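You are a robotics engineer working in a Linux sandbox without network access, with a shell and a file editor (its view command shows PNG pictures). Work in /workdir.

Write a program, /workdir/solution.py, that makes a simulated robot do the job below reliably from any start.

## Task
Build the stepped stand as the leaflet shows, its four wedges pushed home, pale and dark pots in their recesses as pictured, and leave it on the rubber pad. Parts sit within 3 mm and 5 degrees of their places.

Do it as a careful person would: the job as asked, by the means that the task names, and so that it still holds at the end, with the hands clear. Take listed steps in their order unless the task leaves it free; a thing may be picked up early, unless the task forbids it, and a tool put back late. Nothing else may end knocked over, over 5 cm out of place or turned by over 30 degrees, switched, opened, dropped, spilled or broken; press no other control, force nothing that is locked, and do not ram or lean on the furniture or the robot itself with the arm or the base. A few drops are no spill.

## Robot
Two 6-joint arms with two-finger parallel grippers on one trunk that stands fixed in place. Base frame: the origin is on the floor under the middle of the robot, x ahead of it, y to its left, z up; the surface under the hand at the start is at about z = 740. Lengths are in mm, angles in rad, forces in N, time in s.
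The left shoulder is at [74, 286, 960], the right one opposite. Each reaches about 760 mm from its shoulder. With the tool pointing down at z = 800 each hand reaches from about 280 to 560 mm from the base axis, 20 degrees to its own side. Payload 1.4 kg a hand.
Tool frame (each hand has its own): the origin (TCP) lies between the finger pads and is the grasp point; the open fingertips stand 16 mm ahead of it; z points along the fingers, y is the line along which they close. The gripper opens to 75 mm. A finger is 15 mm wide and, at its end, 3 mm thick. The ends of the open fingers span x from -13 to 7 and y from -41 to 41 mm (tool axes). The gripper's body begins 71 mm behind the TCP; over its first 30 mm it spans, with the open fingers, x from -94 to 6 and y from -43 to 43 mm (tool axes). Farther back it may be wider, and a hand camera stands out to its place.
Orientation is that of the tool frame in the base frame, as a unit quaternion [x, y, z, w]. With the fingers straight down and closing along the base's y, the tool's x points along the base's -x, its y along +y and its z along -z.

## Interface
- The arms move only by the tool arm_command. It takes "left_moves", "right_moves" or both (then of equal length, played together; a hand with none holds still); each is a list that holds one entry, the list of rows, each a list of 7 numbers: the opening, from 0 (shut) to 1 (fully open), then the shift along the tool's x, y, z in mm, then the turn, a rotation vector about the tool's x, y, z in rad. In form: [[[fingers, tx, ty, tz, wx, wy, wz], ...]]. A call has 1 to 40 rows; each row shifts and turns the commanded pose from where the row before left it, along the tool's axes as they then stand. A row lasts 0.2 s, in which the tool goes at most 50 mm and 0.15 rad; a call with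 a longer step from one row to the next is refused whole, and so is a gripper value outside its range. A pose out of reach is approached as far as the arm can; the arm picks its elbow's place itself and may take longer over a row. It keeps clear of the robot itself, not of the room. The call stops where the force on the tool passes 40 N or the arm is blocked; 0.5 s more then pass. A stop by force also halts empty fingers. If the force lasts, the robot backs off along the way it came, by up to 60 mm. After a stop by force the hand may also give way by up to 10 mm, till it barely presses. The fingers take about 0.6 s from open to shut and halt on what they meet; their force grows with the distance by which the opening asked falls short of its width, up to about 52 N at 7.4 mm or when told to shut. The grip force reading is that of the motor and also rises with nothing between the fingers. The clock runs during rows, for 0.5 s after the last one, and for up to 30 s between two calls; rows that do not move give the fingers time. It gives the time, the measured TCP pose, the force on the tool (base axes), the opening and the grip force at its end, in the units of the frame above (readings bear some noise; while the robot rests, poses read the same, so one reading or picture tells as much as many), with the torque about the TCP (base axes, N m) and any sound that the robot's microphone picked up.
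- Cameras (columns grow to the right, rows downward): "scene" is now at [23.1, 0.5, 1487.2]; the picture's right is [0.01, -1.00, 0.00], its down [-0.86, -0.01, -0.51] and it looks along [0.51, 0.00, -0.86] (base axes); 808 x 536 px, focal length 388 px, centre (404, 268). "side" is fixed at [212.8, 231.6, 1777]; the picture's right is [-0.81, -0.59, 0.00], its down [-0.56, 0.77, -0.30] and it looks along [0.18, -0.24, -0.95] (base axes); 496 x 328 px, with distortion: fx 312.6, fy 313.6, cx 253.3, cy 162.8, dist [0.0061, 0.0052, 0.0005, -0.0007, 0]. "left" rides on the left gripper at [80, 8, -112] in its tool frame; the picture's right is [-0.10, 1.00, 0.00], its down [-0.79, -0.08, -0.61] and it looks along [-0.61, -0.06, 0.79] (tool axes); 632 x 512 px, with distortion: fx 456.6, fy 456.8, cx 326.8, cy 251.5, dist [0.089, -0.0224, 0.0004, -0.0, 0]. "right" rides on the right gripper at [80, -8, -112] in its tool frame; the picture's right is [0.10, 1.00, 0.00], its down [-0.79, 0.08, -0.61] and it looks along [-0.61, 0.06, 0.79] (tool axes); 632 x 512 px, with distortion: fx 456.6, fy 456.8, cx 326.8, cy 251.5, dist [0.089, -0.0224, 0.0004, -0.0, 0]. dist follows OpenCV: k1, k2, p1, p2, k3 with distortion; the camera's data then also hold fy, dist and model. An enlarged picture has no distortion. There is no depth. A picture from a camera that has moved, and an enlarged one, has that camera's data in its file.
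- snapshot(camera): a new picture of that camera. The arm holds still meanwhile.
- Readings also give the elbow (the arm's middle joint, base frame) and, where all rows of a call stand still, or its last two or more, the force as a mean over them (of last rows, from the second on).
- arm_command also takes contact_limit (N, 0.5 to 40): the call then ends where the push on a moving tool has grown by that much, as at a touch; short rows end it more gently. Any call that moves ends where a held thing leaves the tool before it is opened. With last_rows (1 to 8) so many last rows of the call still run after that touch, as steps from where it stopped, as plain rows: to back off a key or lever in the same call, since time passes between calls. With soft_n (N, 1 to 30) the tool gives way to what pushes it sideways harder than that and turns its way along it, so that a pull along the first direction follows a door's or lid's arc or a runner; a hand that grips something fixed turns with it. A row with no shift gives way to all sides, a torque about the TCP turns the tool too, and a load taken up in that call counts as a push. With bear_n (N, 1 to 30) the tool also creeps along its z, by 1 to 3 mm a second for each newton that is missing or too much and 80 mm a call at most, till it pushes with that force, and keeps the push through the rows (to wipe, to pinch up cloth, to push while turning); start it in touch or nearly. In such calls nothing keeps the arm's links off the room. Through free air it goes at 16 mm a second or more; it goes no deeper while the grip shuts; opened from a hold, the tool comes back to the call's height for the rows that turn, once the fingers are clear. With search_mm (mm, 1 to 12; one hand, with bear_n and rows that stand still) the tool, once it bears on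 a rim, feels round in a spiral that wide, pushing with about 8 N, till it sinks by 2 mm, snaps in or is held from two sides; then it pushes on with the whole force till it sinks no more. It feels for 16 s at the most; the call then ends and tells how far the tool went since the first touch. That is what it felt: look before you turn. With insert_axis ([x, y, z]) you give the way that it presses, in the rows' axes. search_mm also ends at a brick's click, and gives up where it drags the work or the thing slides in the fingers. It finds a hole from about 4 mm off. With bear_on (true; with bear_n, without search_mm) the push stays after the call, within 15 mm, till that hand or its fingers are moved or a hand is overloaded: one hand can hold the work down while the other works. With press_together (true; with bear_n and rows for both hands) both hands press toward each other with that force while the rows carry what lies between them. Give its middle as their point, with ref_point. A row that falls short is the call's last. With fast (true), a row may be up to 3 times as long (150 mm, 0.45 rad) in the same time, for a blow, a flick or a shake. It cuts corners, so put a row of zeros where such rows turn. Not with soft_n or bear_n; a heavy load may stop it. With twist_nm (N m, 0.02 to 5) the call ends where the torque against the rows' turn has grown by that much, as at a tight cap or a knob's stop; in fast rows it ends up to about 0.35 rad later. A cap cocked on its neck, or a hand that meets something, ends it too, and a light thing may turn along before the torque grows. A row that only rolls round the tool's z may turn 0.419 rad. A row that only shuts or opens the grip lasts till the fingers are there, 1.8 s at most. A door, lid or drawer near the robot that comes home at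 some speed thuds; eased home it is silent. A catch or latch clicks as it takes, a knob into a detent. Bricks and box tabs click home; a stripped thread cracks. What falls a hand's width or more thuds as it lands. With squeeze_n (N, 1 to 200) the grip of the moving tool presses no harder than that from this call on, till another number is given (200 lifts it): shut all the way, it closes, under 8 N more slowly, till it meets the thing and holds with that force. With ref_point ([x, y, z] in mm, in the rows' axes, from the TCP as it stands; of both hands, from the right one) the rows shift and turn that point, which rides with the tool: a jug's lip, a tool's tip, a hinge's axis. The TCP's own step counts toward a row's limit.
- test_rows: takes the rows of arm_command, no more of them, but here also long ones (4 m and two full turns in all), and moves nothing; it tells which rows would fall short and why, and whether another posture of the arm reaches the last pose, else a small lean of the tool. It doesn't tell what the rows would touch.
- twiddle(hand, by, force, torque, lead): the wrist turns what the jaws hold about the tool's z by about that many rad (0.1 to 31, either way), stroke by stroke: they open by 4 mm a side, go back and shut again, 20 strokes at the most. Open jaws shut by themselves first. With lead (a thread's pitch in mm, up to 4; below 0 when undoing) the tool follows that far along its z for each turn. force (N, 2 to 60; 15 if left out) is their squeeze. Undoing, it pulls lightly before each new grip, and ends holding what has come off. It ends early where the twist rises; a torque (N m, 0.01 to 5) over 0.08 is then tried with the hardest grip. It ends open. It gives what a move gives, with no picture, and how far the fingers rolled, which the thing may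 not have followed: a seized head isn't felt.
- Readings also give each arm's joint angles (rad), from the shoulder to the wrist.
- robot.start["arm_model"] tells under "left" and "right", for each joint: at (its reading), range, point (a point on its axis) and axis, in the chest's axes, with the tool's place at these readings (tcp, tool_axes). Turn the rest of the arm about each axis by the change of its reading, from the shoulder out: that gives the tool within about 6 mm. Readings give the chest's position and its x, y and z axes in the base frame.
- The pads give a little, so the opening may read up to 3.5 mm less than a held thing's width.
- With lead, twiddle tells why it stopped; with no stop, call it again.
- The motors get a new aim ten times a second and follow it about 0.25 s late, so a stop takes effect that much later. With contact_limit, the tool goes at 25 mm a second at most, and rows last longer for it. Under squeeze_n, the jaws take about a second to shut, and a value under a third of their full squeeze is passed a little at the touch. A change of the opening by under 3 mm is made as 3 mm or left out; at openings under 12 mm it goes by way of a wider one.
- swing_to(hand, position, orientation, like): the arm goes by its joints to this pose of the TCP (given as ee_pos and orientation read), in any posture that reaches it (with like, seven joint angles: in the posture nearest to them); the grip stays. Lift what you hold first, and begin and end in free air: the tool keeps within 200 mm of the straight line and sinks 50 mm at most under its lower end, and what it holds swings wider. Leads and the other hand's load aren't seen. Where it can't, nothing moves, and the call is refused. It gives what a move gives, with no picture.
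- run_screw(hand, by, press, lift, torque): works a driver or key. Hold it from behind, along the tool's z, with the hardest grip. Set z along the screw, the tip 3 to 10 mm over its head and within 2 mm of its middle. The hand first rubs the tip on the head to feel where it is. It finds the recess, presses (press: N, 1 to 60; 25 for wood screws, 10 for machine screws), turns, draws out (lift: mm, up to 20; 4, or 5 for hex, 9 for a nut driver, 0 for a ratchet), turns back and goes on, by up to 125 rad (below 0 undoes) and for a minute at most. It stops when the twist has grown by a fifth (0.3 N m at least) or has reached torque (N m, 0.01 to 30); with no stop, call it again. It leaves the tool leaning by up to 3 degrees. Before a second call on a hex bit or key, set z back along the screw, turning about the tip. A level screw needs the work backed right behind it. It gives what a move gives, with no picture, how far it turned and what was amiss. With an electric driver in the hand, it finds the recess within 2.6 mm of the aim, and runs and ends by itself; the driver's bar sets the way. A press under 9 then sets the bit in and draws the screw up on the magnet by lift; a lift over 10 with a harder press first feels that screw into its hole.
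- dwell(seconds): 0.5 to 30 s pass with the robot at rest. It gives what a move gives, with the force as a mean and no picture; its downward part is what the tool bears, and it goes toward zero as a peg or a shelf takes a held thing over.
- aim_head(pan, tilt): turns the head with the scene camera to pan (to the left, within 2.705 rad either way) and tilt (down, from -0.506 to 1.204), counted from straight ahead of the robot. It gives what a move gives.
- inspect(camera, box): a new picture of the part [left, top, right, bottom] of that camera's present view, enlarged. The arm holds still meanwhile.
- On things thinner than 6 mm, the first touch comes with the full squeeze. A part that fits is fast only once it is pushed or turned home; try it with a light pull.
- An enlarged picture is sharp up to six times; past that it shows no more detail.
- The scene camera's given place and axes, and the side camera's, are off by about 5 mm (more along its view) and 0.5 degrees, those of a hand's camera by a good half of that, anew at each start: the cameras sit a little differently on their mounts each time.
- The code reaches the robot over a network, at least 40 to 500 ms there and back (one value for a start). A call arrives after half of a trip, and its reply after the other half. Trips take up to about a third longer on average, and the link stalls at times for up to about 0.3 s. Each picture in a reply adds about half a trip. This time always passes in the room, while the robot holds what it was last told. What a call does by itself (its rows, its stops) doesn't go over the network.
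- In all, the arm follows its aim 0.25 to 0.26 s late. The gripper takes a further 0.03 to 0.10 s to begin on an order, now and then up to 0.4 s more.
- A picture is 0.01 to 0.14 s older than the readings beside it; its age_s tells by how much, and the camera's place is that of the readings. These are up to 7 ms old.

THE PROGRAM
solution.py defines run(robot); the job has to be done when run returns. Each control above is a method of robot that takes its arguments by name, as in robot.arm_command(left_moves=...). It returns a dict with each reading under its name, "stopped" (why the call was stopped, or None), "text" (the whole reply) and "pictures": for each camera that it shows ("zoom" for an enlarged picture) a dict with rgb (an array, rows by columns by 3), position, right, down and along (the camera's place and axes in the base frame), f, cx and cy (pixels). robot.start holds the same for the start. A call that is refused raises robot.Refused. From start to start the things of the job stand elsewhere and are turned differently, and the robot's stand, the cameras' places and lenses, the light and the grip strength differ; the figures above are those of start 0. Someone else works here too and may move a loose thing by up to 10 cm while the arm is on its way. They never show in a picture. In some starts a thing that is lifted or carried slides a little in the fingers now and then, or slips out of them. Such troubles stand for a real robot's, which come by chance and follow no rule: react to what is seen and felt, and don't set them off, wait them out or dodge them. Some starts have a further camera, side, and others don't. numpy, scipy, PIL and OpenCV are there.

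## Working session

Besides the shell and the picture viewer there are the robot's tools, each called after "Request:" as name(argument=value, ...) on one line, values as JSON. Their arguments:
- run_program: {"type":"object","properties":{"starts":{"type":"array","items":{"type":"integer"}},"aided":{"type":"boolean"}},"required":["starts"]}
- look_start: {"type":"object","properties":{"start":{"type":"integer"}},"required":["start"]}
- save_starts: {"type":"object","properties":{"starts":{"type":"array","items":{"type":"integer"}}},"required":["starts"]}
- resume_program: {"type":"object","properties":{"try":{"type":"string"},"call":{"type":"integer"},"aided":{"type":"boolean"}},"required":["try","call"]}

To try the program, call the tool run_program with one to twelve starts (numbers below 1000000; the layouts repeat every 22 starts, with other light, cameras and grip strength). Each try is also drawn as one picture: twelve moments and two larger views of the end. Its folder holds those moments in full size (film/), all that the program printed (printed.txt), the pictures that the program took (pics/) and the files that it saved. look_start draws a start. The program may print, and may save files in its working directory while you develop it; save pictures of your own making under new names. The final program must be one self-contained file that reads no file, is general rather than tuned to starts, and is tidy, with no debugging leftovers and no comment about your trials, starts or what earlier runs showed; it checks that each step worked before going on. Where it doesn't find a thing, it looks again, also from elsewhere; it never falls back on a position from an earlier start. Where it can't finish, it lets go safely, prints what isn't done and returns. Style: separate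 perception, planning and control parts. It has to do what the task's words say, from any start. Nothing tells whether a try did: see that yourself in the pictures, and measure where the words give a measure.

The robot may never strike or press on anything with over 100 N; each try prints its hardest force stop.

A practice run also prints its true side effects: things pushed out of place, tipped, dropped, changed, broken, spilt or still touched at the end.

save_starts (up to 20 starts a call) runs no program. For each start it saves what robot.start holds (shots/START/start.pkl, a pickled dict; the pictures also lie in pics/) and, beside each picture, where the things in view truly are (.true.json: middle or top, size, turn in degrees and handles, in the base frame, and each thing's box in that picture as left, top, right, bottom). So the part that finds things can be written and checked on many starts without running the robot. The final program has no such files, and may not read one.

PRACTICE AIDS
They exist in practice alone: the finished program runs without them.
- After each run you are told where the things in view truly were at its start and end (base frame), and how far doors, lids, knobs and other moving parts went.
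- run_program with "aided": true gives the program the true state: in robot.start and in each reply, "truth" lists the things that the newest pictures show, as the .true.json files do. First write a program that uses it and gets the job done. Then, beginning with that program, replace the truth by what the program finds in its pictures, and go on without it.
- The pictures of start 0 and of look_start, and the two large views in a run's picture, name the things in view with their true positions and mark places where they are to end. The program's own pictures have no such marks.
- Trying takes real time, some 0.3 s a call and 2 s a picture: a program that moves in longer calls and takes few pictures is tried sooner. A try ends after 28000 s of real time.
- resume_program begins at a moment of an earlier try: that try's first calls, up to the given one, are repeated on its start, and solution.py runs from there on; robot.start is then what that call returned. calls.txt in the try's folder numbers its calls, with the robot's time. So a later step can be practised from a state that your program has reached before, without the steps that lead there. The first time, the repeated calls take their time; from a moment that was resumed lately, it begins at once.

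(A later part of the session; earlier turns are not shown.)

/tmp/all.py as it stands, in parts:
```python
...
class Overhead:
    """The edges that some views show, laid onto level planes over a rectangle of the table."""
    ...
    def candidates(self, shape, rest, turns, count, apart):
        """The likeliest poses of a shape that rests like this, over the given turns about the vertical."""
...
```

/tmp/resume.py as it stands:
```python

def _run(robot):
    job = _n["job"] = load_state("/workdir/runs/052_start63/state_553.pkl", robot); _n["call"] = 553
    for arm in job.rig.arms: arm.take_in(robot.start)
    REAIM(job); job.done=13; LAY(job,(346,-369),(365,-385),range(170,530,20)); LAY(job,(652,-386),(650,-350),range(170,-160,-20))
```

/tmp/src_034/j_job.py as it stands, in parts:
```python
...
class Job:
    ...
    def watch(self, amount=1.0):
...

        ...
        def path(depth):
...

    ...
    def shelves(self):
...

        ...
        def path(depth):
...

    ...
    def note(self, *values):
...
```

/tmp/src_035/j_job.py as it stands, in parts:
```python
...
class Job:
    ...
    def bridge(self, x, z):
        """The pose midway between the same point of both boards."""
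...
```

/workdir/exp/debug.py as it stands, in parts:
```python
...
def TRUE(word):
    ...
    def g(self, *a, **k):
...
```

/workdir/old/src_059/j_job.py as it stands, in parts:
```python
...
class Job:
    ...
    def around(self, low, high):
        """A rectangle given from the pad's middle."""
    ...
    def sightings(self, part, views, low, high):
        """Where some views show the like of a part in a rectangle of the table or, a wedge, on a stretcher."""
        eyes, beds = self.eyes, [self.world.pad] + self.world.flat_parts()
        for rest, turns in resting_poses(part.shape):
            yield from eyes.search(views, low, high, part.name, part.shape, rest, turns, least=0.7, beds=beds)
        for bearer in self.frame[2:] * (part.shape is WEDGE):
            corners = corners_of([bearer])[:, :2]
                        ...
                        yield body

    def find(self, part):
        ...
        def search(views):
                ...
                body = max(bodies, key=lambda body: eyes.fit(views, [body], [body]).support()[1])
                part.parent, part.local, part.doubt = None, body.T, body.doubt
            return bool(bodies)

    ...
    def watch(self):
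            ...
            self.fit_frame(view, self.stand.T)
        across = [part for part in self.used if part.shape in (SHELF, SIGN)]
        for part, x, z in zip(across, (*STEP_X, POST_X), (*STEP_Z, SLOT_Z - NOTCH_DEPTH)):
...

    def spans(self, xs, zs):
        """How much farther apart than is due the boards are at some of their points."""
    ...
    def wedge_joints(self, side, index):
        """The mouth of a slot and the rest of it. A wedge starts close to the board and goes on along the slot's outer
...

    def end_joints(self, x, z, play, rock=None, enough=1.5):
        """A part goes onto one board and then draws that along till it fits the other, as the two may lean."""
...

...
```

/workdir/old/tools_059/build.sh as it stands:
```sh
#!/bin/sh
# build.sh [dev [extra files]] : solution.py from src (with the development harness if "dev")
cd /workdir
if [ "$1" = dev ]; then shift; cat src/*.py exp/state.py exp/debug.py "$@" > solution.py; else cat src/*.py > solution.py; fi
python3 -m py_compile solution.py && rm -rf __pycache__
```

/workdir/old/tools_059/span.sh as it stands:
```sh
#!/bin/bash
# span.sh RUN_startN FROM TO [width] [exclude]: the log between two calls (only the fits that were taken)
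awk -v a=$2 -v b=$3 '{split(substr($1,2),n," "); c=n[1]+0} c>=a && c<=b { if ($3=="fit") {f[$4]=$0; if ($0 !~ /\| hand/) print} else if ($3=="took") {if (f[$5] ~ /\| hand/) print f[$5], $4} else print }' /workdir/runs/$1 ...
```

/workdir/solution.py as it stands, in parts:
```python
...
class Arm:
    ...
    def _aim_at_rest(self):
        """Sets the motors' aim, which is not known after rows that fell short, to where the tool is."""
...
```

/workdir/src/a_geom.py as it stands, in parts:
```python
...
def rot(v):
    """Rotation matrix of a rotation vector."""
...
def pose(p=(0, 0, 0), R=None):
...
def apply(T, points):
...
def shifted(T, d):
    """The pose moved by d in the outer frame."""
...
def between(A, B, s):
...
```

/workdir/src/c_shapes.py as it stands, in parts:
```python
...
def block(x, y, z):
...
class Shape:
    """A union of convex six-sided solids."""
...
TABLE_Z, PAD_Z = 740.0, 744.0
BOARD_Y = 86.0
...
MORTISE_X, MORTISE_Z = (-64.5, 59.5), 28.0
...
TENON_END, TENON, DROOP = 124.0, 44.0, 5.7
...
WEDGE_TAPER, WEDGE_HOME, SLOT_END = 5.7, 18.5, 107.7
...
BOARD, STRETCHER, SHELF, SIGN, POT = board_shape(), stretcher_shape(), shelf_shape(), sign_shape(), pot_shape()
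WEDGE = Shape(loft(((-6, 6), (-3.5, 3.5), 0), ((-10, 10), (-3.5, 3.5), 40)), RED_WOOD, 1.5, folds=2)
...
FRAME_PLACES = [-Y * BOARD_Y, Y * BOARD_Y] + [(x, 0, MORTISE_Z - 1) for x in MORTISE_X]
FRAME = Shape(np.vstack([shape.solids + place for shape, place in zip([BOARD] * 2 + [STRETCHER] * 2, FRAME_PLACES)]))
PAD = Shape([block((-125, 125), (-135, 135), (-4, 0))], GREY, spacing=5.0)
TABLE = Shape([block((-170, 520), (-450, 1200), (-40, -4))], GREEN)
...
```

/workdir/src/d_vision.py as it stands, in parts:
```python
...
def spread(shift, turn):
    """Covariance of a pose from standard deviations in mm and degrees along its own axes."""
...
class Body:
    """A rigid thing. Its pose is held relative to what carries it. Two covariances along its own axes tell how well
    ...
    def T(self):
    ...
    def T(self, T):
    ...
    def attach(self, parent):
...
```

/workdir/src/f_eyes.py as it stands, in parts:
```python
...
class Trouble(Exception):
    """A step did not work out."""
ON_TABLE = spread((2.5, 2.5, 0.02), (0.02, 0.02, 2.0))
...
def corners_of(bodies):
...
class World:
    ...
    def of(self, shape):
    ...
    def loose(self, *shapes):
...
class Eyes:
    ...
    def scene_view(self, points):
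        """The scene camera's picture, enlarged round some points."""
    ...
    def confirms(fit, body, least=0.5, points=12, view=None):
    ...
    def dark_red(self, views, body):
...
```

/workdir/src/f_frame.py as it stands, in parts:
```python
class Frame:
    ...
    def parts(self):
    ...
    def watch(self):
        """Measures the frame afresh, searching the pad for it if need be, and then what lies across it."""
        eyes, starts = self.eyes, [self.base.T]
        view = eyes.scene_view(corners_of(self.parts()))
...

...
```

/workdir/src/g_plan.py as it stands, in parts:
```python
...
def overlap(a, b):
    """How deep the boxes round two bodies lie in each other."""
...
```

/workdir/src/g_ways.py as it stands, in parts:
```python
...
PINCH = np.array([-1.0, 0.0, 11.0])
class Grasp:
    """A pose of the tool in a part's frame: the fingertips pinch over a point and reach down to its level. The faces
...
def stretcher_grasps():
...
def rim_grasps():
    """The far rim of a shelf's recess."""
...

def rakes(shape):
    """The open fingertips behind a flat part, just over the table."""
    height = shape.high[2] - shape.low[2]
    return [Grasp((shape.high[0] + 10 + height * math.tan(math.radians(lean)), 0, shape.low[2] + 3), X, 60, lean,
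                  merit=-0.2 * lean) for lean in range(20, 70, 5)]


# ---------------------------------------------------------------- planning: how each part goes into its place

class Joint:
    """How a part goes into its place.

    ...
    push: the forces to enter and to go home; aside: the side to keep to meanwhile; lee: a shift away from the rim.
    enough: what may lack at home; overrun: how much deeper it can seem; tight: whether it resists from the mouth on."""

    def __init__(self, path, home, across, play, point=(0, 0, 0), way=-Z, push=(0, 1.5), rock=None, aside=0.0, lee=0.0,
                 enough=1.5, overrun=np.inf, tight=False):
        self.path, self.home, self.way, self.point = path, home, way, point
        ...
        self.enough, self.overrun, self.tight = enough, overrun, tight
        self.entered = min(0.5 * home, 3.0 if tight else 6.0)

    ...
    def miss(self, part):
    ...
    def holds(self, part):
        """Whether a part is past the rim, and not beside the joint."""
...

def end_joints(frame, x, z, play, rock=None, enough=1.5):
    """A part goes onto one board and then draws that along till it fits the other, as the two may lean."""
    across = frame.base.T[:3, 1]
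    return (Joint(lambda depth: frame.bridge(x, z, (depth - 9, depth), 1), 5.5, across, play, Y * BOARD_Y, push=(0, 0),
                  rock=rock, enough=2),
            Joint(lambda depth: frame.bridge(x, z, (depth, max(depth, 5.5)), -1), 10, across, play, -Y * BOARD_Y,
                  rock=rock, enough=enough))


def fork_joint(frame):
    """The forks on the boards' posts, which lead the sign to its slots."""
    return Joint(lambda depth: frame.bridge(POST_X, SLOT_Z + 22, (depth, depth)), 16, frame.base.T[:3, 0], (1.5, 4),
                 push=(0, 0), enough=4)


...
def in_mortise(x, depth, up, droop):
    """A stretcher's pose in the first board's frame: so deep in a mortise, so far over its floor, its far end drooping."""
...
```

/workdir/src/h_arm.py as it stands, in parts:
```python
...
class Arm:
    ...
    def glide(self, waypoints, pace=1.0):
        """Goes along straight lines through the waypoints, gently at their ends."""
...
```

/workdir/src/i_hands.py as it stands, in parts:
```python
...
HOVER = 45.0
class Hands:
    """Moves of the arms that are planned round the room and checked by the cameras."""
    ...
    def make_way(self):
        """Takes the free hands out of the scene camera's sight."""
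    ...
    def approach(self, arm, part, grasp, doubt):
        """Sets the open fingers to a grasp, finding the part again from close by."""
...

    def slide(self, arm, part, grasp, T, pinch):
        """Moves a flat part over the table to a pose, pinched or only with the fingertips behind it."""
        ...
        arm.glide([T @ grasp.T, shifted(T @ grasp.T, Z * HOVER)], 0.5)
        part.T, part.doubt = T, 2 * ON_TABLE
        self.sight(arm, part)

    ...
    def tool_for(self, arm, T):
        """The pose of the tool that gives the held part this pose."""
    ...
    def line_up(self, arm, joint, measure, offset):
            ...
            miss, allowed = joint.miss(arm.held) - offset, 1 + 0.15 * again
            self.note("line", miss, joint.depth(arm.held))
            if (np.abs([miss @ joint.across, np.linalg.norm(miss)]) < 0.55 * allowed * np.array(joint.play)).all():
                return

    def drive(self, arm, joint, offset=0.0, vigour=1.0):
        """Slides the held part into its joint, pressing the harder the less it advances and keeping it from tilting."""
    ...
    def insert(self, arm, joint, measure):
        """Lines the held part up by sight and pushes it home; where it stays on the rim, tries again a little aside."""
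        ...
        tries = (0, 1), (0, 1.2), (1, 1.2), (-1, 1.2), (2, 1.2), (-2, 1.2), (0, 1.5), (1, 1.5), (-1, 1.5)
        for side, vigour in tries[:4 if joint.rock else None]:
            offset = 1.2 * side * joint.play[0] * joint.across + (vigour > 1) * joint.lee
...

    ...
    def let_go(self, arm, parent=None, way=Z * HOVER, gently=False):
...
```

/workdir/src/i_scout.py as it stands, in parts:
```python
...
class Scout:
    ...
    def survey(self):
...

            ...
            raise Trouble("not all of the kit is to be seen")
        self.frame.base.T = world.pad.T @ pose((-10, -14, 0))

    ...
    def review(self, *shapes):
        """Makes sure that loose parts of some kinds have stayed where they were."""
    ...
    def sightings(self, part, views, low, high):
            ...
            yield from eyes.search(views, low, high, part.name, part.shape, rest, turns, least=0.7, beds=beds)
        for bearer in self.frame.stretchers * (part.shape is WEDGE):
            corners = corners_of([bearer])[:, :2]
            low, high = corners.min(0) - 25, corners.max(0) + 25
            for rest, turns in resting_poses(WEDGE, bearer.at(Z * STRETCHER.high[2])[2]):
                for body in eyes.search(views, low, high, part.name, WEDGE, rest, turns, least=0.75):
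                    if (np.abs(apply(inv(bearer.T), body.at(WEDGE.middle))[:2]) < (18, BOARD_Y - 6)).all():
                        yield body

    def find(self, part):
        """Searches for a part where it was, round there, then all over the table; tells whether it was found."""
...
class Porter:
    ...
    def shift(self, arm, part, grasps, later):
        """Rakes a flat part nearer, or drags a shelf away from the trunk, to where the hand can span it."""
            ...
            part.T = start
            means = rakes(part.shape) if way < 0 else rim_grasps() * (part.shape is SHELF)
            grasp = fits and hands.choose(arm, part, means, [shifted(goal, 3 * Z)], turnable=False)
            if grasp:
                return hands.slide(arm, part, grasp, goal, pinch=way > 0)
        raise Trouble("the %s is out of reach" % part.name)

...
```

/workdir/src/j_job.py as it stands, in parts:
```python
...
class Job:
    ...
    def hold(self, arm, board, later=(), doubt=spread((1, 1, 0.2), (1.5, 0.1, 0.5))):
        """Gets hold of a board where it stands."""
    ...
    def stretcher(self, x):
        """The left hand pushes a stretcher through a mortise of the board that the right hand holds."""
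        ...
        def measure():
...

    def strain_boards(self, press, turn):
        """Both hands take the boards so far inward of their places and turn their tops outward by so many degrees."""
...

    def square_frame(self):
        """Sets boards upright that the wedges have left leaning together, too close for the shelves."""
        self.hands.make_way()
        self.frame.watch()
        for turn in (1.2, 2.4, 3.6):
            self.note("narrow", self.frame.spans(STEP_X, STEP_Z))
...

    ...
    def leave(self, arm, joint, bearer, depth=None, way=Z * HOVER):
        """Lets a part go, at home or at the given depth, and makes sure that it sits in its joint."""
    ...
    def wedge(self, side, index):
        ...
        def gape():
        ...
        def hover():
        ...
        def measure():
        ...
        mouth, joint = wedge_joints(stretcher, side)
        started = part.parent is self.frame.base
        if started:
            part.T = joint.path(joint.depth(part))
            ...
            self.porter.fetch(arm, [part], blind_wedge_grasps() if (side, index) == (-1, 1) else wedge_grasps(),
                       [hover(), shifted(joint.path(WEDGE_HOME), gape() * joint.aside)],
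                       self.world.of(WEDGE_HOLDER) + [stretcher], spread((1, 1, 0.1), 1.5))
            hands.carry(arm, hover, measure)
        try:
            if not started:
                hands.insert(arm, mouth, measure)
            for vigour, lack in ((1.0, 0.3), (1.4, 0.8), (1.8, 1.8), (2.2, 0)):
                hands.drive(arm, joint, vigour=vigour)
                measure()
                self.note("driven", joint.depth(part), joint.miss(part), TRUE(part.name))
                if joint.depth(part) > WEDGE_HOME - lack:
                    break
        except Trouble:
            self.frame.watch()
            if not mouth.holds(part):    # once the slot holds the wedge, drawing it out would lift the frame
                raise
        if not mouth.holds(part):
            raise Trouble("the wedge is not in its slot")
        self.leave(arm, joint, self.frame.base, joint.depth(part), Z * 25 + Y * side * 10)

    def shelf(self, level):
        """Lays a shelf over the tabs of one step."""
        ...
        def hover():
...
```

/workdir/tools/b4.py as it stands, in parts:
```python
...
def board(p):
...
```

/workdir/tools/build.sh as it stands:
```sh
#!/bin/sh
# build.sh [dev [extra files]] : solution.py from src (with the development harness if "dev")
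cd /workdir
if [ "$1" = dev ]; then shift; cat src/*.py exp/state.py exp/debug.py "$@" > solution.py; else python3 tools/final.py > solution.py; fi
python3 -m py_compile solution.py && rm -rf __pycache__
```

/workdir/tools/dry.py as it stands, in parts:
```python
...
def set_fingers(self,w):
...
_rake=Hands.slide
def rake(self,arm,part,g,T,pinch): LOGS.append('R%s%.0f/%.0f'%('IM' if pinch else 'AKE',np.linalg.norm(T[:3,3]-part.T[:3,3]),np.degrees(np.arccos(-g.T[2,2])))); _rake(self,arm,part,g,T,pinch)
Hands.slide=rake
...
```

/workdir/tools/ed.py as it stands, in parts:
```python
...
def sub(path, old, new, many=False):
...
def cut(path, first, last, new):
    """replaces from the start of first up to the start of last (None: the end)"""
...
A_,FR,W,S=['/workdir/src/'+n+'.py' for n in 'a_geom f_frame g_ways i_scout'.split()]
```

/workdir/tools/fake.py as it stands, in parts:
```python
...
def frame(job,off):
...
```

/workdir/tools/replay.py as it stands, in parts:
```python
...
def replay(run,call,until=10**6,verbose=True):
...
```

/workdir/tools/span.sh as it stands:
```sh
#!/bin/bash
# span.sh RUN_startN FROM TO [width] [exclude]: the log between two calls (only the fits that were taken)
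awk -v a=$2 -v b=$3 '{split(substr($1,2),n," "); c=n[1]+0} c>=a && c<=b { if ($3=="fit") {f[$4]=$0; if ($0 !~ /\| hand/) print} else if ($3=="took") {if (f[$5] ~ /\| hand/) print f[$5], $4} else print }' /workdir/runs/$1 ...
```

```bash
cd /workdir && sleep 3 && python3 - <<'E'
exec(open('/workdir/tools/ed.py').read())
# --- joints: which board leads, how many tries
cut(W, "def end_joints(", "def fork_joint", '''def end_joints(frame, x, z, play, rock=None, enough=1.5):
    """A part goes onto one board and then draws that along till it fits the other. The first is the one that leans more
    the wrong way, as its joints give more easily."""
    across = frame.base.T[:3, 1]
    leaning = sum(board.T[:3, 2] for board in frame.boards) @ across
    lead = 1 if leaning * frame.spans(x, [z])[0] > 0 else -1
    return (Joint(lambda depth: frame.bridge(x, z, (depth - 9, depth)[::lead], lead), 5.5, across, play,
                  lead * BOARD_Y * Y, push=(0, 0), rock=rock, enough=2),
            Joint(lambda depth: frame.bridge(x, z, (depth, max(depth, 5.5))[::lead], -lead), 10, across, play,
                  -lead * BOARD_Y * Y, rock=rock, enough=enough, tries=2 if rock else 4))


''')
sub(W, '''enough=1.5, overrun=np.inf, tight=False):''', '''enough=1.5, overrun=np.inf, tight=False, tries=None):''')
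sub(W, '''        self.entered = min(''', '''        self.tries = tries or (4 if rock else 9)
        self.entered = min(''')
sub(W, '''tight: whether it resists from the mouth on."""''', '''tight: whether it resists from the mouth on;
    tries: how often it is offered before the hand backs off."""''')
sub(I, "tries[:4 if joint.rock else None]", "tries[:joint.tries]")
# --- a wedge that touches the rim early
sub(I, '''            self.note("line", miss, joint.depth(arm.held))
''', '''            self.note("line", miss, joint.depth(arm.held))
            if joint.tight and again and joint.depth(arm.held) < -4.5:
                arm.held.T = shifted(arm.held.T, -joint.depth(arm.held) * joint.way)
                raise Trouble("the %s has met the rim early" % arm.held.name)
''')
# --- the wedge step
cut(J, "        try:\n            if not started:", "        self.leave(arm, joint, self.frame.base, joint.depth(part)", '''            try:
                hands.insert(arm, mouth, measure)
            except Trouble:
                self.frame.watch()
                if not mouth.holds(part):
                    raise
        depth = joint.depth(part)
        with contextlib.suppress(Trouble):    # once the slot holds the wedge, drawing it out would lift the frame
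            for vigour, lack in ((1.0, 0.3), (1.4, 0.8), (1.8, 1.8), (2.2, 0)):
                hands.drive(arm, joint, vigour=vigour)
                measure()
                depth = min(joint.depth(part), WEDGE_HOME + 3)
                self.note("driven", joint.depth(part), joint.miss(part), TRUE(part.name))
                if depth > WEDGE_HOME - lack or np.linalg.norm(joint.miss(part)) > 5.5:
                    break
''')
sub(J, "self.leave(arm, joint, self.frame.base, joint.depth(part), Z * 25", "self.leave(arm, joint, self.frame.base, depth, Z * 25")
sub(J, '''        started = part.parent is self.frame.base
        if started:''', '''        if part.parent is self.frame.base:''')
sub(J, '''                       [hover(), shifted(joint.path(WEDGE_HOME), gape() * joint.aside)],
                       self.world''', '''                              [hover(), shifted(joint.path(WEDGE_HOME), gape() * joint.aside)],
                              self.world''')
# --- a wedge in a slot
sub(S, '''in a rectangle of the table or, a wedge, on a stretcher."""''', '''in a rectangle of the table or, a wedge, on a stretcher or in its slots."""''')
sub(S, '''        for bearer in self.frame.stretchers * (part.shape is WEDGE):
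''', '''        for bearer in self.frame.stretchers * (part.shape is WEDGE):
            for side in (1, -1):
                body = Body(part.name, WEDGE, wedge_joints(bearer, side)[1].path(13), doubt=spread((1.5, 1, 4), (1, 3, 1)))
                if all(overlap(body, other) < 0 for other in self.world.of(WEDGE)):
                    fit = eyes.fit(views, [body], [body])
                    if eyes.confirms(fit, body, 0.6, 25) and eyes.dark_red(views, body):
                        body.attach(self.frame.base)
                        yield body
''')
sub(S, "part.parent, part.local, part.doubt = None, body.T, body.doubt", "part.parent, part.local, part.doubt = body.parent, body.local, body.doubt")
# --- the frame must be seen
cut(FR, "        eyes, starts = self.eyes, [self.base.T]", "        across = [part", '''        eyes, before = self.eyes, self.base.T
        view = eyes.scene_view(corners_of(self.parts()))
        if min(self.fit(view, before)) < 0.55:
            low, high = self.world.around(-220, 220)
            view = eyes.scene_view(block(*zip(low, high), (PAD_Z, PAD_Z + 60)))
            likely = Overhead([view], low, high).candidates(FRAME, pose(Z * PAD_Z), np.radians(range(-40, 41, 2)), 6, 12)
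            self.fit(view, max([before] + [T for _, T in likely], key=lambda T: sum(self.fit(view, T))))
            view = eyes.scene_view(corners_of(self.parts()))
            if max(self.fit(view, self.base.T)) < 0.45:
                self.fit(view, before)
                raise Trouble("the frame can't be made out")
''')
E
sed -n '/def wedge(self/,/def shelf/p' src/j_job.py | tail -42
```

```text
        def hover():
            return shifted(joint.path(-14), (4 + gape()) * joint.aside)

        def measure():
            hands.measure(arm, self.frame.slacken(), apply(joint.path(0), 2 * WEDGE.corners))

        self.hands.make_way()
        self.scout.review(POT)
        self.frame.watch()
        part = max(self.world.loose(WEDGE), key=lambda b: (bool(b.parent), b.T[1, 3]))
        for press in (4, 8):
            self.note("gape", gape())
            if gape() > 4 and not part.parent:
                self.strain_boards(press, 0)
        mouth, joint = wedge_joints(stretcher, side)
        if part.parent is self.frame.base:
            part.T = joint.path(joint.depth(part))
            hands.take(arm, part, arm.grasp, spread(0.7, (0.5, 2, 0.5)))
        else:
            self.porter.fetch(arm, [part], blind_wedge_grasps() if (side, index) == (-1, 1) else wedge_grasps(),
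                              [hover(), shifted(joint.path(WEDGE_HOME), gape() * joint.aside)],
                              self.world.of(WEDGE_HOLDER) + [stretcher], spread((1, 1, 0.1), 1.5))
            hands.carry(arm, hover, measure)
            try:
                hands.insert(arm, mouth, measure)
            except Trouble:
                self.frame.watch()
                if not mouth.holds(part):
                    raise
        depth = joint.depth(part)
        with contextlib.suppress(Trouble):    # once the slot holds the wedge, drawing it out would lift the frame
            for vigour, lack in ((1.0, 0.3), (1.4, 0.8), (1.8, 1.8), (2.2, 0)):
                hands.drive(arm, joint, vigour=vigour)
                measure()
                depth = min(joint.depth(part), WEDGE_HOME + 3)
                self.note("driven", joint.depth(part), joint.miss(part), TRUE(part.name))
                if depth > WEDGE_HOME - lack or np.linalg.norm(joint.miss(part)) > 5.5:
                    break
        self.leave(arm, joint, self.frame.base, depth, Z * 25 + Y * side * 10)

    def shelf(self, level):
```

```bash
cd /workdir && python3 - <<'E'
exec(open('/workdir/tools/ed.py').read())
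sub(J, '''        depth = joint.depth(part)
        with contextlib''', '''        with contextlib''')
sub(J, '''                depth = min(joint.depth(part), WEDGE_HOME + 3)
''', '')
sub(J, "if depth > WEDGE_HOME - lack or", "if joint.depth(part) > WEDGE_HOME - lack or")
sub(J, "self.frame.base, depth, Z * 25", "self.frame.base, min(joint.depth(part), WEDGE_HOME + 3), Z * 25")
cut(J, "    def strain_boards(", "    def square_frame(", '''    def strain_boards(self, press, turn, goal=None):
        """Both hands take the boards so far inward of their places and turn their tops outward by so many degrees; on
        the way they may carry the frame to a goal."""
        hands, arms, start = self.hands, (self.right, self.left), self.frame.base.T
        goal = start if goal is None else goal
        way = np.abs(apply(goal - start, FRAME.corners)).max()
        try:
            for arm, board, place in zip(arms, self.frame.boards, FRAME_PLACES):
                self.hold(arm, board, [goal @ pose(place)])
            for share, arm in itertools.product(np.linspace(0, 1, 4 + int(way / 5))[1:], arms):
                base = shifted(between(start, goal, share), Z * 7 * (way > 0 and share < 1))
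                outward = rot(X * -arm.sign * math.radians(share * turn))
                joint = pose((0, arm.sign * (BOARD_Y - share * press), MORTISE_Z), outward)
                arm.glide([hands.tool_for(arm, base @ joint @ pose(-Z * MORTISE_Z))], 0.15)
        finally:
            for arm in arms:
                if arm.held:
                    hands.let_go(arm)
        self.frame.base.T = goal
        self.hands.make_way()
        self.frame.watch()

    def centre_frame(self):
        """Looks at the frame and, if it has been pushed well aside, takes it back to its place on the pad."""
        self.hands.make_way()
        self.frame.watch()
        goal = self.world.pad.T @ STAND_ON_PAD
        if np.abs(apply(goal - self.frame.base.T, FRAME.corners)).max() > 32 and not any(a.held for a in self.rig.arms):
            self.strain_boards(2, 0, goal)

''')
sub(J, '''too close for the shelves."""
        self.hands.make_way()
        self.frame.watch()
''', '''too close for the shelves."""
        self.centre_frame()
''')
sub(J, '''        self.hands.make_way()
        self.scout.review(POT)
        self.frame.watch()
        part = max(''', '''        self.centre_frame()
        self.scout.review(POT)
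        part = max(''')
sub(S, "world.pad.T @ pose((-10, -14, 0))", "world.pad.T @ STAND_ON_PAD")
sub(C, "PAD = Shape(", "STAND_ON_PAD = pose((-10, -14, 0))\nPAD = Shape(")
cut(W, "def rakes(", "\n\n# ---------------------------------------------------------------- planning: how each part goes", '''def rakes(shape):
    """The open fingertips behind a flat part, just over the table."""
    height = shape.high[2] - shape.low[2]
    return [Grasp((shape.high[0] + 10 + height * math.tan(math.radians(lean)), y, shape.low[2] + 3), X, 60, lean,
                  merit=-0.2 * lean - 0.2 * abs(y)) for lean in range(20, 70, 5) for y in (0, 20, -20, 40, -40)]


def presses(shape):
    """The fingertips on top of a flat part."""
    return [Grasp((0, 0, shape.high[2] + 1), X, 60, lean, merit=-30 - 0.2 * lean) for lean in range(20, 70, 5)]
''')
E
sed -n 27,84p src/a_geom.py | grep -A4 "def apply"; cat /tmp/wf1.txt
```

```text
def apply(T, points):
    return np.asarray(points, float) @ T[:3, :3].T + T[:3, 3]


def shifted(T, d):
```

```bash
cd /workdir && python3 - <<'E'
exec(open('/workdir/tools/ed.py').read())
cut(I, "    def slide(", "        part.T, part.doubt = T, 2 * ON_TABLE", '''    def slide(self, arm, part, grasp, T):
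        """Moves a flat part over the table to a pose: pinched, pressed from above or with the fingertips behind it."""
        self.approach(arm, part, grasp, ON_TABLE)
        behind, over = grasp.point[[0, 2]] > part.shape.high[[0, 2]]
        if over:
            arm.effort = -4 * Z, PINCH
        elif not behind:
            arm.set_fingers(0)
        arm.glide([shifted(T @ grasp.T, -8 * behind * T[:3, 0])], 0.25)
        arm.effort = None
        arm.set_fingers(grasp.opening)
        arm.glide([T @ grasp.T, shifted(T @ grasp.T, Z * HOVER)], 0.5)
''')
sub(S, "means = rakes(part.shape) if way < 0 else rim_grasps() * (part.shape is SHELF)", "means = presses(part.shape) + (rakes(part.shape) if way < 0 else rim_grasps() * (part.shape is SHELF))")
sub(S, "hands.slide(arm, part, grasp, goal, pinch=way > 0)", "hands.slide(arm, part, grasp, goal)")
E
sed -i 's/def rake(self,arm,part,g,T,pinch): LOGS.append(.R%s%.0f\/%.0f.%(.IM. if pinch else .AKE.,/def rake(self,arm,part,g,T): LOGS.append("R%s%.0f\/%.0f"%(g.point.round(),/; s/_rake(self,arm,part,g,T,pinch)/_rake(self,arm,part,g,T)/' tools/dry.py; grep -n "def rake" tools/dry.py | cut -c1-120; cat tools/resume.sh; cd tools; cat > t106.py <<'E'
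from replay import *
job=replay('060_start106',149,verbose=False); w=job.world; h=job.hands; arm=job.left
part=w.loose(STRETCHER)[0]; board=job.frame.boards[0]
later=[board.T@in_mortise(MORTISE_X[0],d,0,3.0) for d in (-20,TENON)]
Hands.slide=lambda self,arm,part,g,T:print(g.point,g.merit,T[:3,3])
job.porter.shift(arm,part,stretcher_grasps(),later)
rakes=lambda s:[]
job.porter.shift(arm,part,stretcher_grasps(),later)
E
python3 t106.py; cat /tmp/wf1.txt
```

```text
19:def rake(self,arm,part,g,T): LOGS.append("R%s%.0f/%.0f"%(g.point.round(),np.linalg.norm(T[:3,3]-part.T[:3,3]),np.degr
#!/bin/sh
# resume.sh RUNDIR CALL 'python statements using job' [extra]: solution.py that goes on from a saved state
cd /workdir
cat > /tmp/resume.py <<F

def _run(robot):
    job = _n["job"] = load_state("/workdir/runs/$1/state_$2.pkl", robot); _n["call"] = $2
    for arm in job.rig.arms: arm.take_in(robot.start)
    $3
F
tools/build.sh dev $4 /tmp/resume.py
[40.3 40.  -3. ] -18.0 [609.3 265.3 746. ]
[40.3 40.  -3. ] -18.0 [609.3 265.3 746. ]
rt91 475 wedge held old [-2.1  1.1  5.5] new [-2.2  1.  -0.8] turn 2.1 ['0.84 0.51', '0.74 0.73', '0.84 0.51']
```

```bash
cd /workdir && tools/resume.sh 060_start106 149 'globals()["rakes"] = lambda s: []; STEPS(job,5,6)' && python3 -c "import ast;ast.parse(open('solution.py').read())"; tail -3 runs/060_start106/calls.txt | cut -c1-100
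```

```text
148 243.5 s arm_command
149 247.5 s arm_command
150 247.7 s snapshot
```

Request:
resume_program(try="060_start106", call=149, aided=true)

```text
start 106: the program ran to its end; ended at 370 s after 75 calls; force stops 0; side effects: stand side is still touched; picture: runs/061_start106/film.png
truly, at the start (base frame, mm): rubber pad top [415.0, 0.0, 744.0], turned -90.0 degrees; stepped side board middle [399.0, -179.0, 847.0], turned 0.0 degrees; stepped side board middle [399.0, -231.0, 847.0], turned 0.0 degrees; tenoned stretcher middle [571.0, 258.0, 746.0], turned -93.0 degrees; tenoned stretcher middle [629.0, 265.0, 746.0], turned -90.0 degrees; wedge middle [570.0, -259.0, 765.0], turned 0.0 degrees; wedge middle [570.0, -293.0, 765.0], turned 0.0 degrees; wedge middle [570.0, -327.0, 765.0], turned 0.0 degrees; wedge middle [570.0, -361.0, 765.0], turned 0.0 degrees; step shelf middle [316.0, 271.0, 745.0], turned -88.0 degrees; pale little pot middle [481.0, -366.0, 768.0], turned -106.0 degrees; dark little pot middle [307.0, -333.0, 768.0], turned 166.0 degrees; step shelf middle [403.0, 262.0, 745.0], turned -90.0 degrees; dark little pot middle [675.0, -273.0, 768.0], turned 105.0 degrees; pale little pot middle [667.0, -399.0, 768.0], turned -81.0 degrees; step shelf middle [491.0, 264.0, 745.0], turned -94.0 degrees
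truly, at the end (base frame, mm): rubber pad top [415.0, 0.0, 744.0], turned -90.0 degrees; stepped side board middle [406.0, -100.0, 847.0], turned 1.0 degrees; stepped side board middle [399.0, -231.0, 847.0], turned 0.0 degrees; tenoned stretcher middle [464.0, -14.0, 763.0], turned -90.0 degrees; tenoned stretcher middle [340.0, -16.0, 763.0], turned 91.0 degrees; wedge middle [570.0, -259.0, 765.0], turned 0.0 degrees; wedge middle [570.0, -293.0, 765.0], turned 0.0 degrees; wedge middle [570.0, -361.0, 765.0], turned 0.0 degrees; step shelf middle [316.0, 271.0, 745.0], turned -88.0 degrees; pale little pot middle [481.0, -366.0, 768.0], turned -106.0 degrees; dark little pot middle [307.0, -333.0, 768.0], turned 166.0 degrees; step shelf middle [403.0, 262.0, 745.0], turned -90.0 degrees; dark little pot middle [675.0, -273.0, 768.0], turned 105.0 degrees; pale little pot middle [667.0, -399.0, 768.0], turned -81.0 degrees; step shelf middle [491.0, 264.0, 745.0], turned -94.0 degrees; pale little pot middle [402.0, -330.0, 768.0], turned -106.0 degrees
```

```bash
cd /workdir; N=40 tools/span.sh 061_start106 149 185 130 "took|fit |NOTE line|chose|route|> choose" | head -26; python3 tools/tr.py 061_start106 149 180 "stretcher" 740 | cut -c1-120 | head; cat /tmp/wf1.txt
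```

```text
[149] > attempt 
[149] STATE stretcher -64.50 step 5
[149] > stretcher 
[149] > hold right board
[149] > take right board 
[150] r 15 at [423.2 -104.5 905.7] miss [-3.1 -0.2 -1.9] F [-1.1 -1 0.8] o 29.70
[152] r 6 at [419.8 -103.5 864.7] miss [0.6 -1.3 0.1] F [0.6 -0.8 -0.3] o 29.70
[154] r 4 at [420.4 -103.5 850.9] miss [0.3 -1.1 0.2] F [-1.5 -0.2 0.1] o 29.70
[155] r 3 at [419.5 -102.9 847.6] miss [1.2 -1.6 1 ] F [-1.3 0.7 1 ] o 29.70
[156] r 3 at [419.9 -104.4 847.5] miss [0.8 -0.2 1.1] F [-0.2 0.6 0.3] o 29.70
[157] r 3 at [421.2 -105.4 848.9] miss [-0.5 0.9 -0.3] F [-0.4 0.6 -1.4] o 29.70
[158] r 3 at [421.8 -105.6 849.8] miss [-1.1 1.1 -1.2] F [-0.2 -0.4 -0.1] o 29.70
[159] r 1 at [421.8 -105.6 849.8] miss [-1.2 1.1 -1.2] F [-0.5 -0.2 -0.2] o 11.50
[159] > review 
[160] > fetch left 
[160] > easiest left 
[160] > shift left stretcher 
[161] l 19 at [653.9 261.2 815.9] miss [-1 -2.7 -2.4] F [-0.7 -0.2 1.1] o 74.20
[163] l 6 at [651.2 257 785.2] miss [0.7 0.7 -0.7] F [-0.1 0.9 0.8] o 74.20
[165] l 4 at [651.7 256.5 770 ] miss [1.9 1.4 0.9] F [-1.1 0.3 -0.4] o 74.20
[166] l 3 at [654.5 257.2 772.2] miss [-0.9 0.7 -1.2] F [-1.6 0.5 1 ] o 74.20
[167] l 3 at [653.7 258.4 770.1] miss [-0.1 -0.6 0.9] F [0.7 -0.1 0.6] o 74.20
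[168] l 3 at [654 259 769.1] miss [-0.4 -1.2 -0.7] F [-1.3 -0.5 -0.1] o 74.20
[169] l 3 at [654.4 259.3 769.1] miss [-0.8 -1.5 -0.7] F [1 0 1.7] o 74.20
[170] l 3 at [654.9 257 769.3] miss [-1.3 0.9 -0.9] F [1.9 0.1 -0.3] o 74.20
[171] l 3 at [654.8 257.4 769 ] miss [-1.2 0.4 -0.5] F [0.6 -0.4 0.8] o 74.20
151 r tenoned[465,-13,763] y-90 t6; tenoned[668,263,746] y-99 t0;
160 s tenoned[465,-14,764] y-90 t6; tenoned[668,263,746] y-99 t0;
175 l tenoned[464,-14,763] y-90 t6; tenoned[620,266,746] y-110 t0;
rt91 475 wedge held old [-2.1  1.1  5.5] new [-2.2  1.  -0.8] turn 2.1 ['0.84 0.51', '0.74 0.73', '0.84 0.51']
060_start91 wide 4
060_start104 wide 0
060_start101 wide 8
060_start89 wide 3
```

```bash
cd /workdir/tools && sed -n 50,80p dry.py; (timeout 560 python3 dry.py 0 2 4 6 8 10 12 > /tmp/d1.txt 2>&1 &); timeout 560 python3 dry.py 1 3 5 7 9 11 13 > /tmp/d2.txt 2>&1; sleep 15; cat /tmp/d1.txt /tmp/d2.txt | cut -c1-330 | sed 's/ lsh30\/-[0-9]*//g; s/ rpo[0-9]*\/-[0-9]\b//g; s/ [rl]bo[0-9]*\/-\?[0-9]*//g'
```

```text
    t=time.time()
    try:
        with contextlib.redirect_stdout(None): job.run()
        res='ok'
    except Exception as e: res='FAIL %s %s %r'%([f.name for f in traceback.extract_tb(e.__traceback__)],traceback.extract_tb(e.__traceback__)[-1].name,e)
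    print(st,seed,np.round(w.pad.T[:2,3]),'%.0fs'%(time.time()-t),res,' '.join(LOGS) if '-v' in sys.argv or res!='ok' else ' '.join(l for l in LOGS if l[0] in 'RsT' or l[1:3] in ('po','sh','si')),flush=True)
    return job
if __name__=='__main__':
    for a in sys.argv[1:]:
        if a!='-v': dry(*map(int,a.split(':')))
0 None [415.   0.] 49s ok R[36.  0. -3.]62/40 lsi60/-4
2 None [415. -50.] 66s ok R[36.  0. -3.]32/40 lsh35/-1 lsi60/-6
4 None [415.   0.] 50s ok R[34.  0. -3.]32/35 lsi60/-4 rpo55/-10
6 None [365.   0.] 35s ok lsi50/-3
8 None [415.   0.] 51s ok R[36.  0. -3.]32/40 lsi60/-4
10 None [415. -50.] 64s ok R[38.  0. -3.]42/45 lsh35/-1 lsi60/-6
1 None [415. -50.] 64s ok R[36.  0. -3.]32/40 lsh35/-1 lsi60/-6 rpo55/-10
3 None [ 315. -100.] 32s ok R[24. 40.  7.]32/5 lsi45/-2 rpo40/-13
5 None [365. -50.] 33s ok lsi55/-4
7 None [415.   0.] 51s ok R[34.  0. -3.]32/35 lsi60/-4
9 None [365. -50.] 41s ok lsi55/-4
11 None [415.   0.] 50s ok R[36.  0. -3.]42/40 lsi60/-4
13 None [ 365. -100.] 41s ok lsh35/-1 lsi60/-4
```

```bash
cd /workdir && tools/resume.sh 060_start103 632 'STEPS(job,15,18)' && python3 -c "import ast;ast.parse(open('solution.py').read())"
```

```text
(no output)
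```

Request:
resume_program(try="060_start103", call=632, aided=true)

```text
start 103: the program ran to its end; ended at 1629 s after 329 calls; force stops 0; side effects: none; picture: runs/062_start103/film.png
truly, at the start (base frame, mm): rubber pad top [315.0, 0.0, 744.0], turned -90.0 degrees; stepped side board middle [299.0, -179.0, 847.0], turned 0.0 degrees; stepped side board middle [299.0, -231.0, 847.0], turned 0.0 degrees; tenoned stretcher middle [467.0, 265.0, 746.0], turned -90.0 degrees; tenoned stretcher middle [548.0, 113.0, 746.0], turned 91.0 degrees; wedge middle [470.0, -259.0, 765.0], turned 0.0 degrees; wedge middle [470.0, -293.0, 765.0], turned 0.0 degrees; wedge middle [470.0, -327.0, 765.0], turned 0.0 degrees; wedge middle [470.0, -361.0, 765.0], turned 0.0 degrees; step shelf middle [203.0, 263.0, 745.0], turned -94.0 degrees; pale little pot middle [556.0, -284.0, 768.0], turned -58.0 degrees; dark little pot middle [563.0, -380.0, 768.0], turned -121.0 degrees; step shelf middle [312.0, 264.0, 745.0], turned -88.0 degrees; dark little pot middle [477.0, -156.0, 768.0], turned -95.0 degrees; pale little pot middle [231.0, -320.0, 768.0], turned 104.0 degrees; step shelf middle [404.0, 288.0, 745.0], turned -92.0 degrees
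truly, at the end (base frame, mm): rubber pad top [315.0, 0.0, 744.0], turned -90.0 degrees; stepped side board middle [309.0, -97.0, 846.0], turned 3.0 degrees; stepped side board middle [299.0, 74.0, 847.0], turned 3.0 degrees; tenoned stretcher middle [363.0, -8.0, 772.0], turned -87.0 degrees; tenoned stretcher middle [240.0, -15.0, 772.0], turned 93.0 degrees; wedge middle [246.0, -115.0, 778.0], turned 93.0 degrees; wedge middle [234.0, 84.0, 778.0], turned -86.0 degrees; wedge middle [369.0, -108.0, 778.0], turned -87.0 degrees; step shelf middle [353.0, -9.0, 871.0], turned -87.0 degrees; pale little pot middle [556.0, -284.0, 768.0], turned -58.0 degrees; dark little pot middle [563.0, -380.0, 768.0], turned -121.0 degrees; step shelf middle [292.0, -13.0, 839.0], turned -86.0 degrees; dark little pot middle [477.0, -156.0, 768.0], turned -95.0 degrees; pale little pot middle [231.0, -320.0, 768.0], turned 104.0 degrees; step shelf middle [230.0, -16.0, 807.0], turned -87.0 degrees; pale little pot middle [313.0, -352.0, 768.0], turned 56.0 degrees
```

```bash
cd /workdir && cat > tools/brief.sh <<'E'
#!/bin/bash
# brief.sh RUN_startN FROM TO [pattern] [width]: notes on one line
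grep "\] NOTE\|STATE" /workdir/runs/$1/log.txt | awk -v a=$2 -v b=$3 '{split(substr($1,2),n," "); c=n[1]+0} c>=a && c<=b' | grep -E "${4:-driven|left|rocked|TROUBLE|STATE|narrow}" | sed 's/  */ /g; s/ [0-9]*s\] \(NOTE\)\?//; s/\[ /[/g; s/^\[//; s/\[[0-9.]*, -\?[0-9.]*, [0-9.]*\] yaw.*//; s/-\?0\. \?\]/]/; s/driven/dr/; s/again/ag/; s/rocked/ro/' | cut -c1-${5:-44} | tr '\n' '|' | cut -c1-${M:-2500}; echo
E
chmod +x tools/brief.sh; tools/brief.sh 062_start103 0 2000 "driven|left|rocked|TROUBLE|STATE|watch|line" 100 | sed 's/ \+/ /g'
```

```text
632STATE shelf 1 step 15|655 line [-1.5 -0.8 ] -2.96|658 line [-0.5 0.5 ] -1.88|664 dr 6.36 |669 line [-0.8 0.8 ] -2.01|672 line [-0.3 0.8 ] -0.98|675 line [-0.5 0.8 ] -1.78|678 line [-0.4 0.7 ] -1.33|681 line [0.7 0.6 ] -2.09|688 dr 10.36 |693 left shelf True 10.50 [-0.2 0.4 -0.3] [-0.1 -0.1 0.2] |693STATE shelf 2 step 16|722 TROUBLE the shelf went astray [241.2 252.4 814.1] [-0.2 -0.2 -3.7] |731 watch [309.6 -16.2 744. ] [0. 0. 3.3] [-0.1 -85.7 ] [-0.1 -0. 0. ] 0.85 [0. 86. 0.1] [0.5 0. 0. |749 line [0.6 -1.4 ] -2.08|752 line [-0.4 1.1 ] 0.32|755 line [-0.6 0.3 ] -1.38|760 dr 5.11 |764 line [-0.1 -1.1 ] -1.66|767 line [-0.9 -1.1 ] -1.50|770 line [-1.4 -1.1 ] -1.47|773 line [1.3 -0.9 ] -2.80|776 line [-0. -0.9 ] -2.19|779 line [-0.7 -1. ] -2.13|786 dr 9.92 |791 left shelf True 9.92 [-0.5 -0.8 -0.3] [-0.2 -0.2 -0.2] |791STATE sign step 17|793 watch [309.5 -15.8 744. ] [0. 0. 3.3] [-0.1 -85.9 ] [-0.5 0. 0.1] 0.86 [0.1 85.5 0. ] [-0.1 0. 0|812 line [-0. 0.9 ] 0.68|820 dr 14.46 |824 line [0.6 -0.1 ] -4.25|830 dr 8.13 |834 line [-0.5 1. ] -0.92|837 line [0.1 1. ] -0.90|840 line [0.1 0.9 ] -1.83|843 line [0.3 0.9 ] -1.07|846 line [-0.3 0.9 ] -1.19|849 line [0.1 0.8 ] -2.03|853 dr -1.99 |857 line [-0.2 0.7 ] -2.12|860 line [-0.4 0.7 ] -2.33|863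 line [0.3 0.8 ] -0.80|866 line [-0. 0.7 ] -1.88|870 dr -0.86 |874 line [-0.2 -0.4 ] -0.87|878 dr -1.99 |885 line [0.4 -2.8 ] -4.37|888 line [0.4 -2.8 ] -4.60|891 line [0.3 -2.9 ] -3.52|894 line [0.4 -3. ] -4.08|897 line [0.4 -3. ] -4.37|900 line [0.4 -3.1 ] -3.53|905 dr -1.03 |908 TROUBLE the sign does not go into its place|913 watch [309.6 -16.2 744. ] [0. 0. 3.2] [-0.1 -85.7 ] [-0.1 0. -0.1] 0.84 [0. 85.8 0. ] [0.1 0. -0|914 watch [309.6 -16.2 744. ] [0. 0. 3.2] [-0.1 -85.7 ] [-0.1 -0. -0.1] 0.84 [-0. 85.8 0. ] [0.1 0. |923 line [-1.2 -0.3 ] 0.62|926 line [-0.3 0.4 ] -1.14|933 dr 18.44 |937 line [0.7 0.1 ] -1.54|943 dr 7.30 |947 line [0.1 0.5 ] -1.10|954 dr 8.82 |959 left sign True 10.07 [0.4 0.5 -0.2] [0.1 -0.5 -0.2] |
```

```bash
cd /workdir && N=200 tools/span.sh 062_start103 849 905 150 "took|fit |chose|route|> choose|NOTE line" | grep -vE " l 8 at" | head -24; python3 tools/tr.py 062_start103 830 955 "sign,stepped" 800 | cut -c1-130 | head -12
```

```text
[850] l 6 at [400.4 11.3 968.8] miss [0.8 0.6 -3.9] F [0.3 -1.2 1.9] o 5.00
[850] drive 0.00 -0.21 [-0.2 -0.4 0 ] [1.1 0.7 0.1] [0.3 -1.2 1.9]
[851] l 4 at [401.1 11.6 969.2] miss [0.1 -0.7 -1.6] F [-0.8 1.1 -0.4] o 5.00
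[853] driven -1.99 
[854] l 4 at [400.8 10.2 972.9] miss [0.5 -0.6 -1.7] F [-1.5 1.2 -1.2] o 5.00
[867] l 6 at [401.1 11.6 969.1] miss [0.1 -0.6 -4.3] F [0.5 0.5 2.5] o 5.00
[867] drive 0.00 0.04 [0.2 0.4 0 ] [1.5 0.6 -0.1] [0.5 0.5 2.5]
[868] l 4 at [401.3 11.3 968 ] miss [-0 -1.3 -0.5] F [-0.8 1.2 0 ] o 5.00
[870] driven -0.86 
[871] l 4 at [401.2 9 971.5] miss [0.2 -0.3 -0.3] F [-0.8 1.2 0.2] o 5.00
[875] l 6 at [401.1 11.9 969.4] miss [0.1 0.3 -5.3] F [0 0.7 2.6] o 5.00
[875] drive 0.00 0.21 [0.1 0.7 0 ] [2 0.5 0 ] [0 0.7 2.6]
[876] l 4 at [401.3 9.1 969.9] miss [-0 0.7 -2.6] F [-0.5 0 -0.9] o 5.00
[878] driven -1.99 
[879] l 4 at [401.8 5.8 973.7] miss [-0.4 3.2 -2.6] F [-0.8 0 -0.3] o 5.00
[880] l 3 at [402 6.1 974.4] miss [-0.7 2.9 -3.3] F [0 0.7 0.3] o 5.00
[881] l 3 at [401.8 5.8 973.8] miss [-0.4 3.1 -2.7] F [0.7 0.6 1.1] o 5.00
[882] l 3 at [401.8 6 973.8] miss [-0.5 3 -2.6] F [1.4 -0.1 2.7] o 5.00
[901] l 6 at [400.4 6.9 969.4] miss [1 2.7 -3.5] F [0.4 -1.2 5.6] o 5.00
[901] drive 0.00 -0.66 [-0.5 -4.1 0 ] [1.4 0.2 0.4] [0.4 -1.2 5.6]
[902] l 6 at [400.9 10.3 969.3] miss [0.5 0 -5.2] F [-0.1 -2 6.2] o 5.00
[902] drive 0.00 -0.08 [-0 -1.1 0 ] [1.6 0.8 -0.1] [-0.1 -2 6.2]
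[903] l 4 at [402.2 8.7 969.5] miss [-0.8 1.5 -2 ] F [-0.9 -0.1 2.7] o 5.00
[905] driven -1.03 
830 s stepped[309,-96,847] y4 t90; stepped[299,74,847] y4 t90;
833 l stepped[309,-97,847] y4 t90; stepped[299,74,847] y4 t90;
836 l stepped[309,-97,847] y4 t90; stepped[299,74,847] y4 t91;
845 l stepped[309,-97,846] y4 t90; stepped[299,74,847] y4 t91;
848 l stepped[309,-97,847] y4 t90; stepped[299,74,847] y4 t91;
849 s stepped[309,-97,846] y4 t90; stepped[299,74,847] y4 t91;
852 l stepped[309,-97,847] y4 t90; stepped[299,74,847] y4 t91;
856 l stepped[309,-98,847] y4 t90; stepped[299,73,847] y4 t91;
857 s stepped[309,-97,847] y4 t90; stepped[299,73,847] y4 t91;
859 l stepped[309,-98,847] y4 t90; stepped[299,73,847] y4 t91;
860 s stepped[309,-97,847] y4 t90; stepped[299,73,847] y4 t91;
862 l stepped[309,-98,847] y4 t90; stepped[299,73,847] y4 t91;
```

```bash
cd /workdir && python3 - <<'E'
exec(open('/workdir/tools/ed.py').read())
sub(W, '''    across = frame.base.T[:3, 1]
    leaning = sum(board.T[:3, 2] for board in frame.boards) @ across
    lead = 1 if leaning * frame.spans(x, [z])[0] > 0 else -1
''', '''    across, span = frame.base.T[:3, 1], frame.spans(x, [z])[0]
    lead = 1 if span * sum(board.T[:3, 2] @ across for board in frame.boards) > 0 else -1
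    drawn = -lead * np.clip(span, -1, 1) * across
''')
sub(W, "rock=rock, enough=enough, tries=2 if rock else 4))", "rock=rock, lee=drawn, enough=enough, tries=2 if rock else 4))")
E
ls runs/060_start104/state_* | sed 's/.*_//' | sort -n | tail -3; cat exp/reaim.py | head -20; grep -n "TROUBLE" runs/060_start104/log.txt | cut -c1-60
```

```text
275.pkl
384.pkl
671.pkl

def REAIM(job):
    for arm in job.rig.arms:
        arm.aim, arm.order = arm.read, arm.opening
        arm._aim_at_rest()

def DROP(job, which, to, tilt, height):
    hands, arm = job.hands, job.right
    w = job.loose(WEDGE)
    for p in w: p.T = pose((482, -65, TABLE_Z + 4)) @ lying(WEDGE)[1]; job.used.append(p)
    job.make_way(); job.review(POT)
    part = min(job.loose(POT), key=lambda b: np.linalg.norm(b.T[:2, 3] - which))
    job.fetch(arm, [part], pot_grasps(), [])
    T = pose((*to, TABLE_Z + height), rot(np.radians(tilt)) @ part.T[:3, :3])
    hands.travel(arm, hands.tool_for(arm, T))
    try: arm.set_fingers(75)
    except Lost: pass
    job.attempt(lambda: None)
    mishap = Lost(part)
    for _ in range(3):
1016:[486 709s] NOTE TROUBLE the wedge went astray [355.6  8
1114:[502 736s] NOTE TROUBLE the wedge went astray [347.9  6
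1167:[514 753s] NOTE TROUBLE the wedge went astray [348.3  6
1949:[593 880s] NOTE TROUBLE the wedge went astray [348.3  6
2728:[671 1000s] NOTE TROUBLE the wedge went astray [348.3  
```

```bash
cd /workdir && awk '{split(substr($1,2),n," "); c=n[1]+0} c>=384 && c<=444' runs/060_start104/log.txt | grep "chose (" | tail -1 | cut -c1-100; cat > exp/reaim.py <<'E'

def REAIM(job):
    for arm in job.rig.arms:
        arm.aim, arm.order = arm.read, arm.opening
        arm._aim_at_rest()
E
tools/resume.sh 060_start104 384 '_n["call"] = 486; REAIM(job); part = max(job.world.loose(WEDGE), key=lambda b: b.T[1,3]); part.T = pose((355,83,769)); job.left.grasp = wedge_grasps()[11]; job.recover(Lost(part)); STEPS(job,11,15)' exp/reaim.py && python3 -c "import ast;ast.parse(open('solution.py').read())"
```

```text
[418 610s]   chose (array([-2.2,  0. , 30. ]), 'lean 56', 'merit -2.6') 0.1s
```

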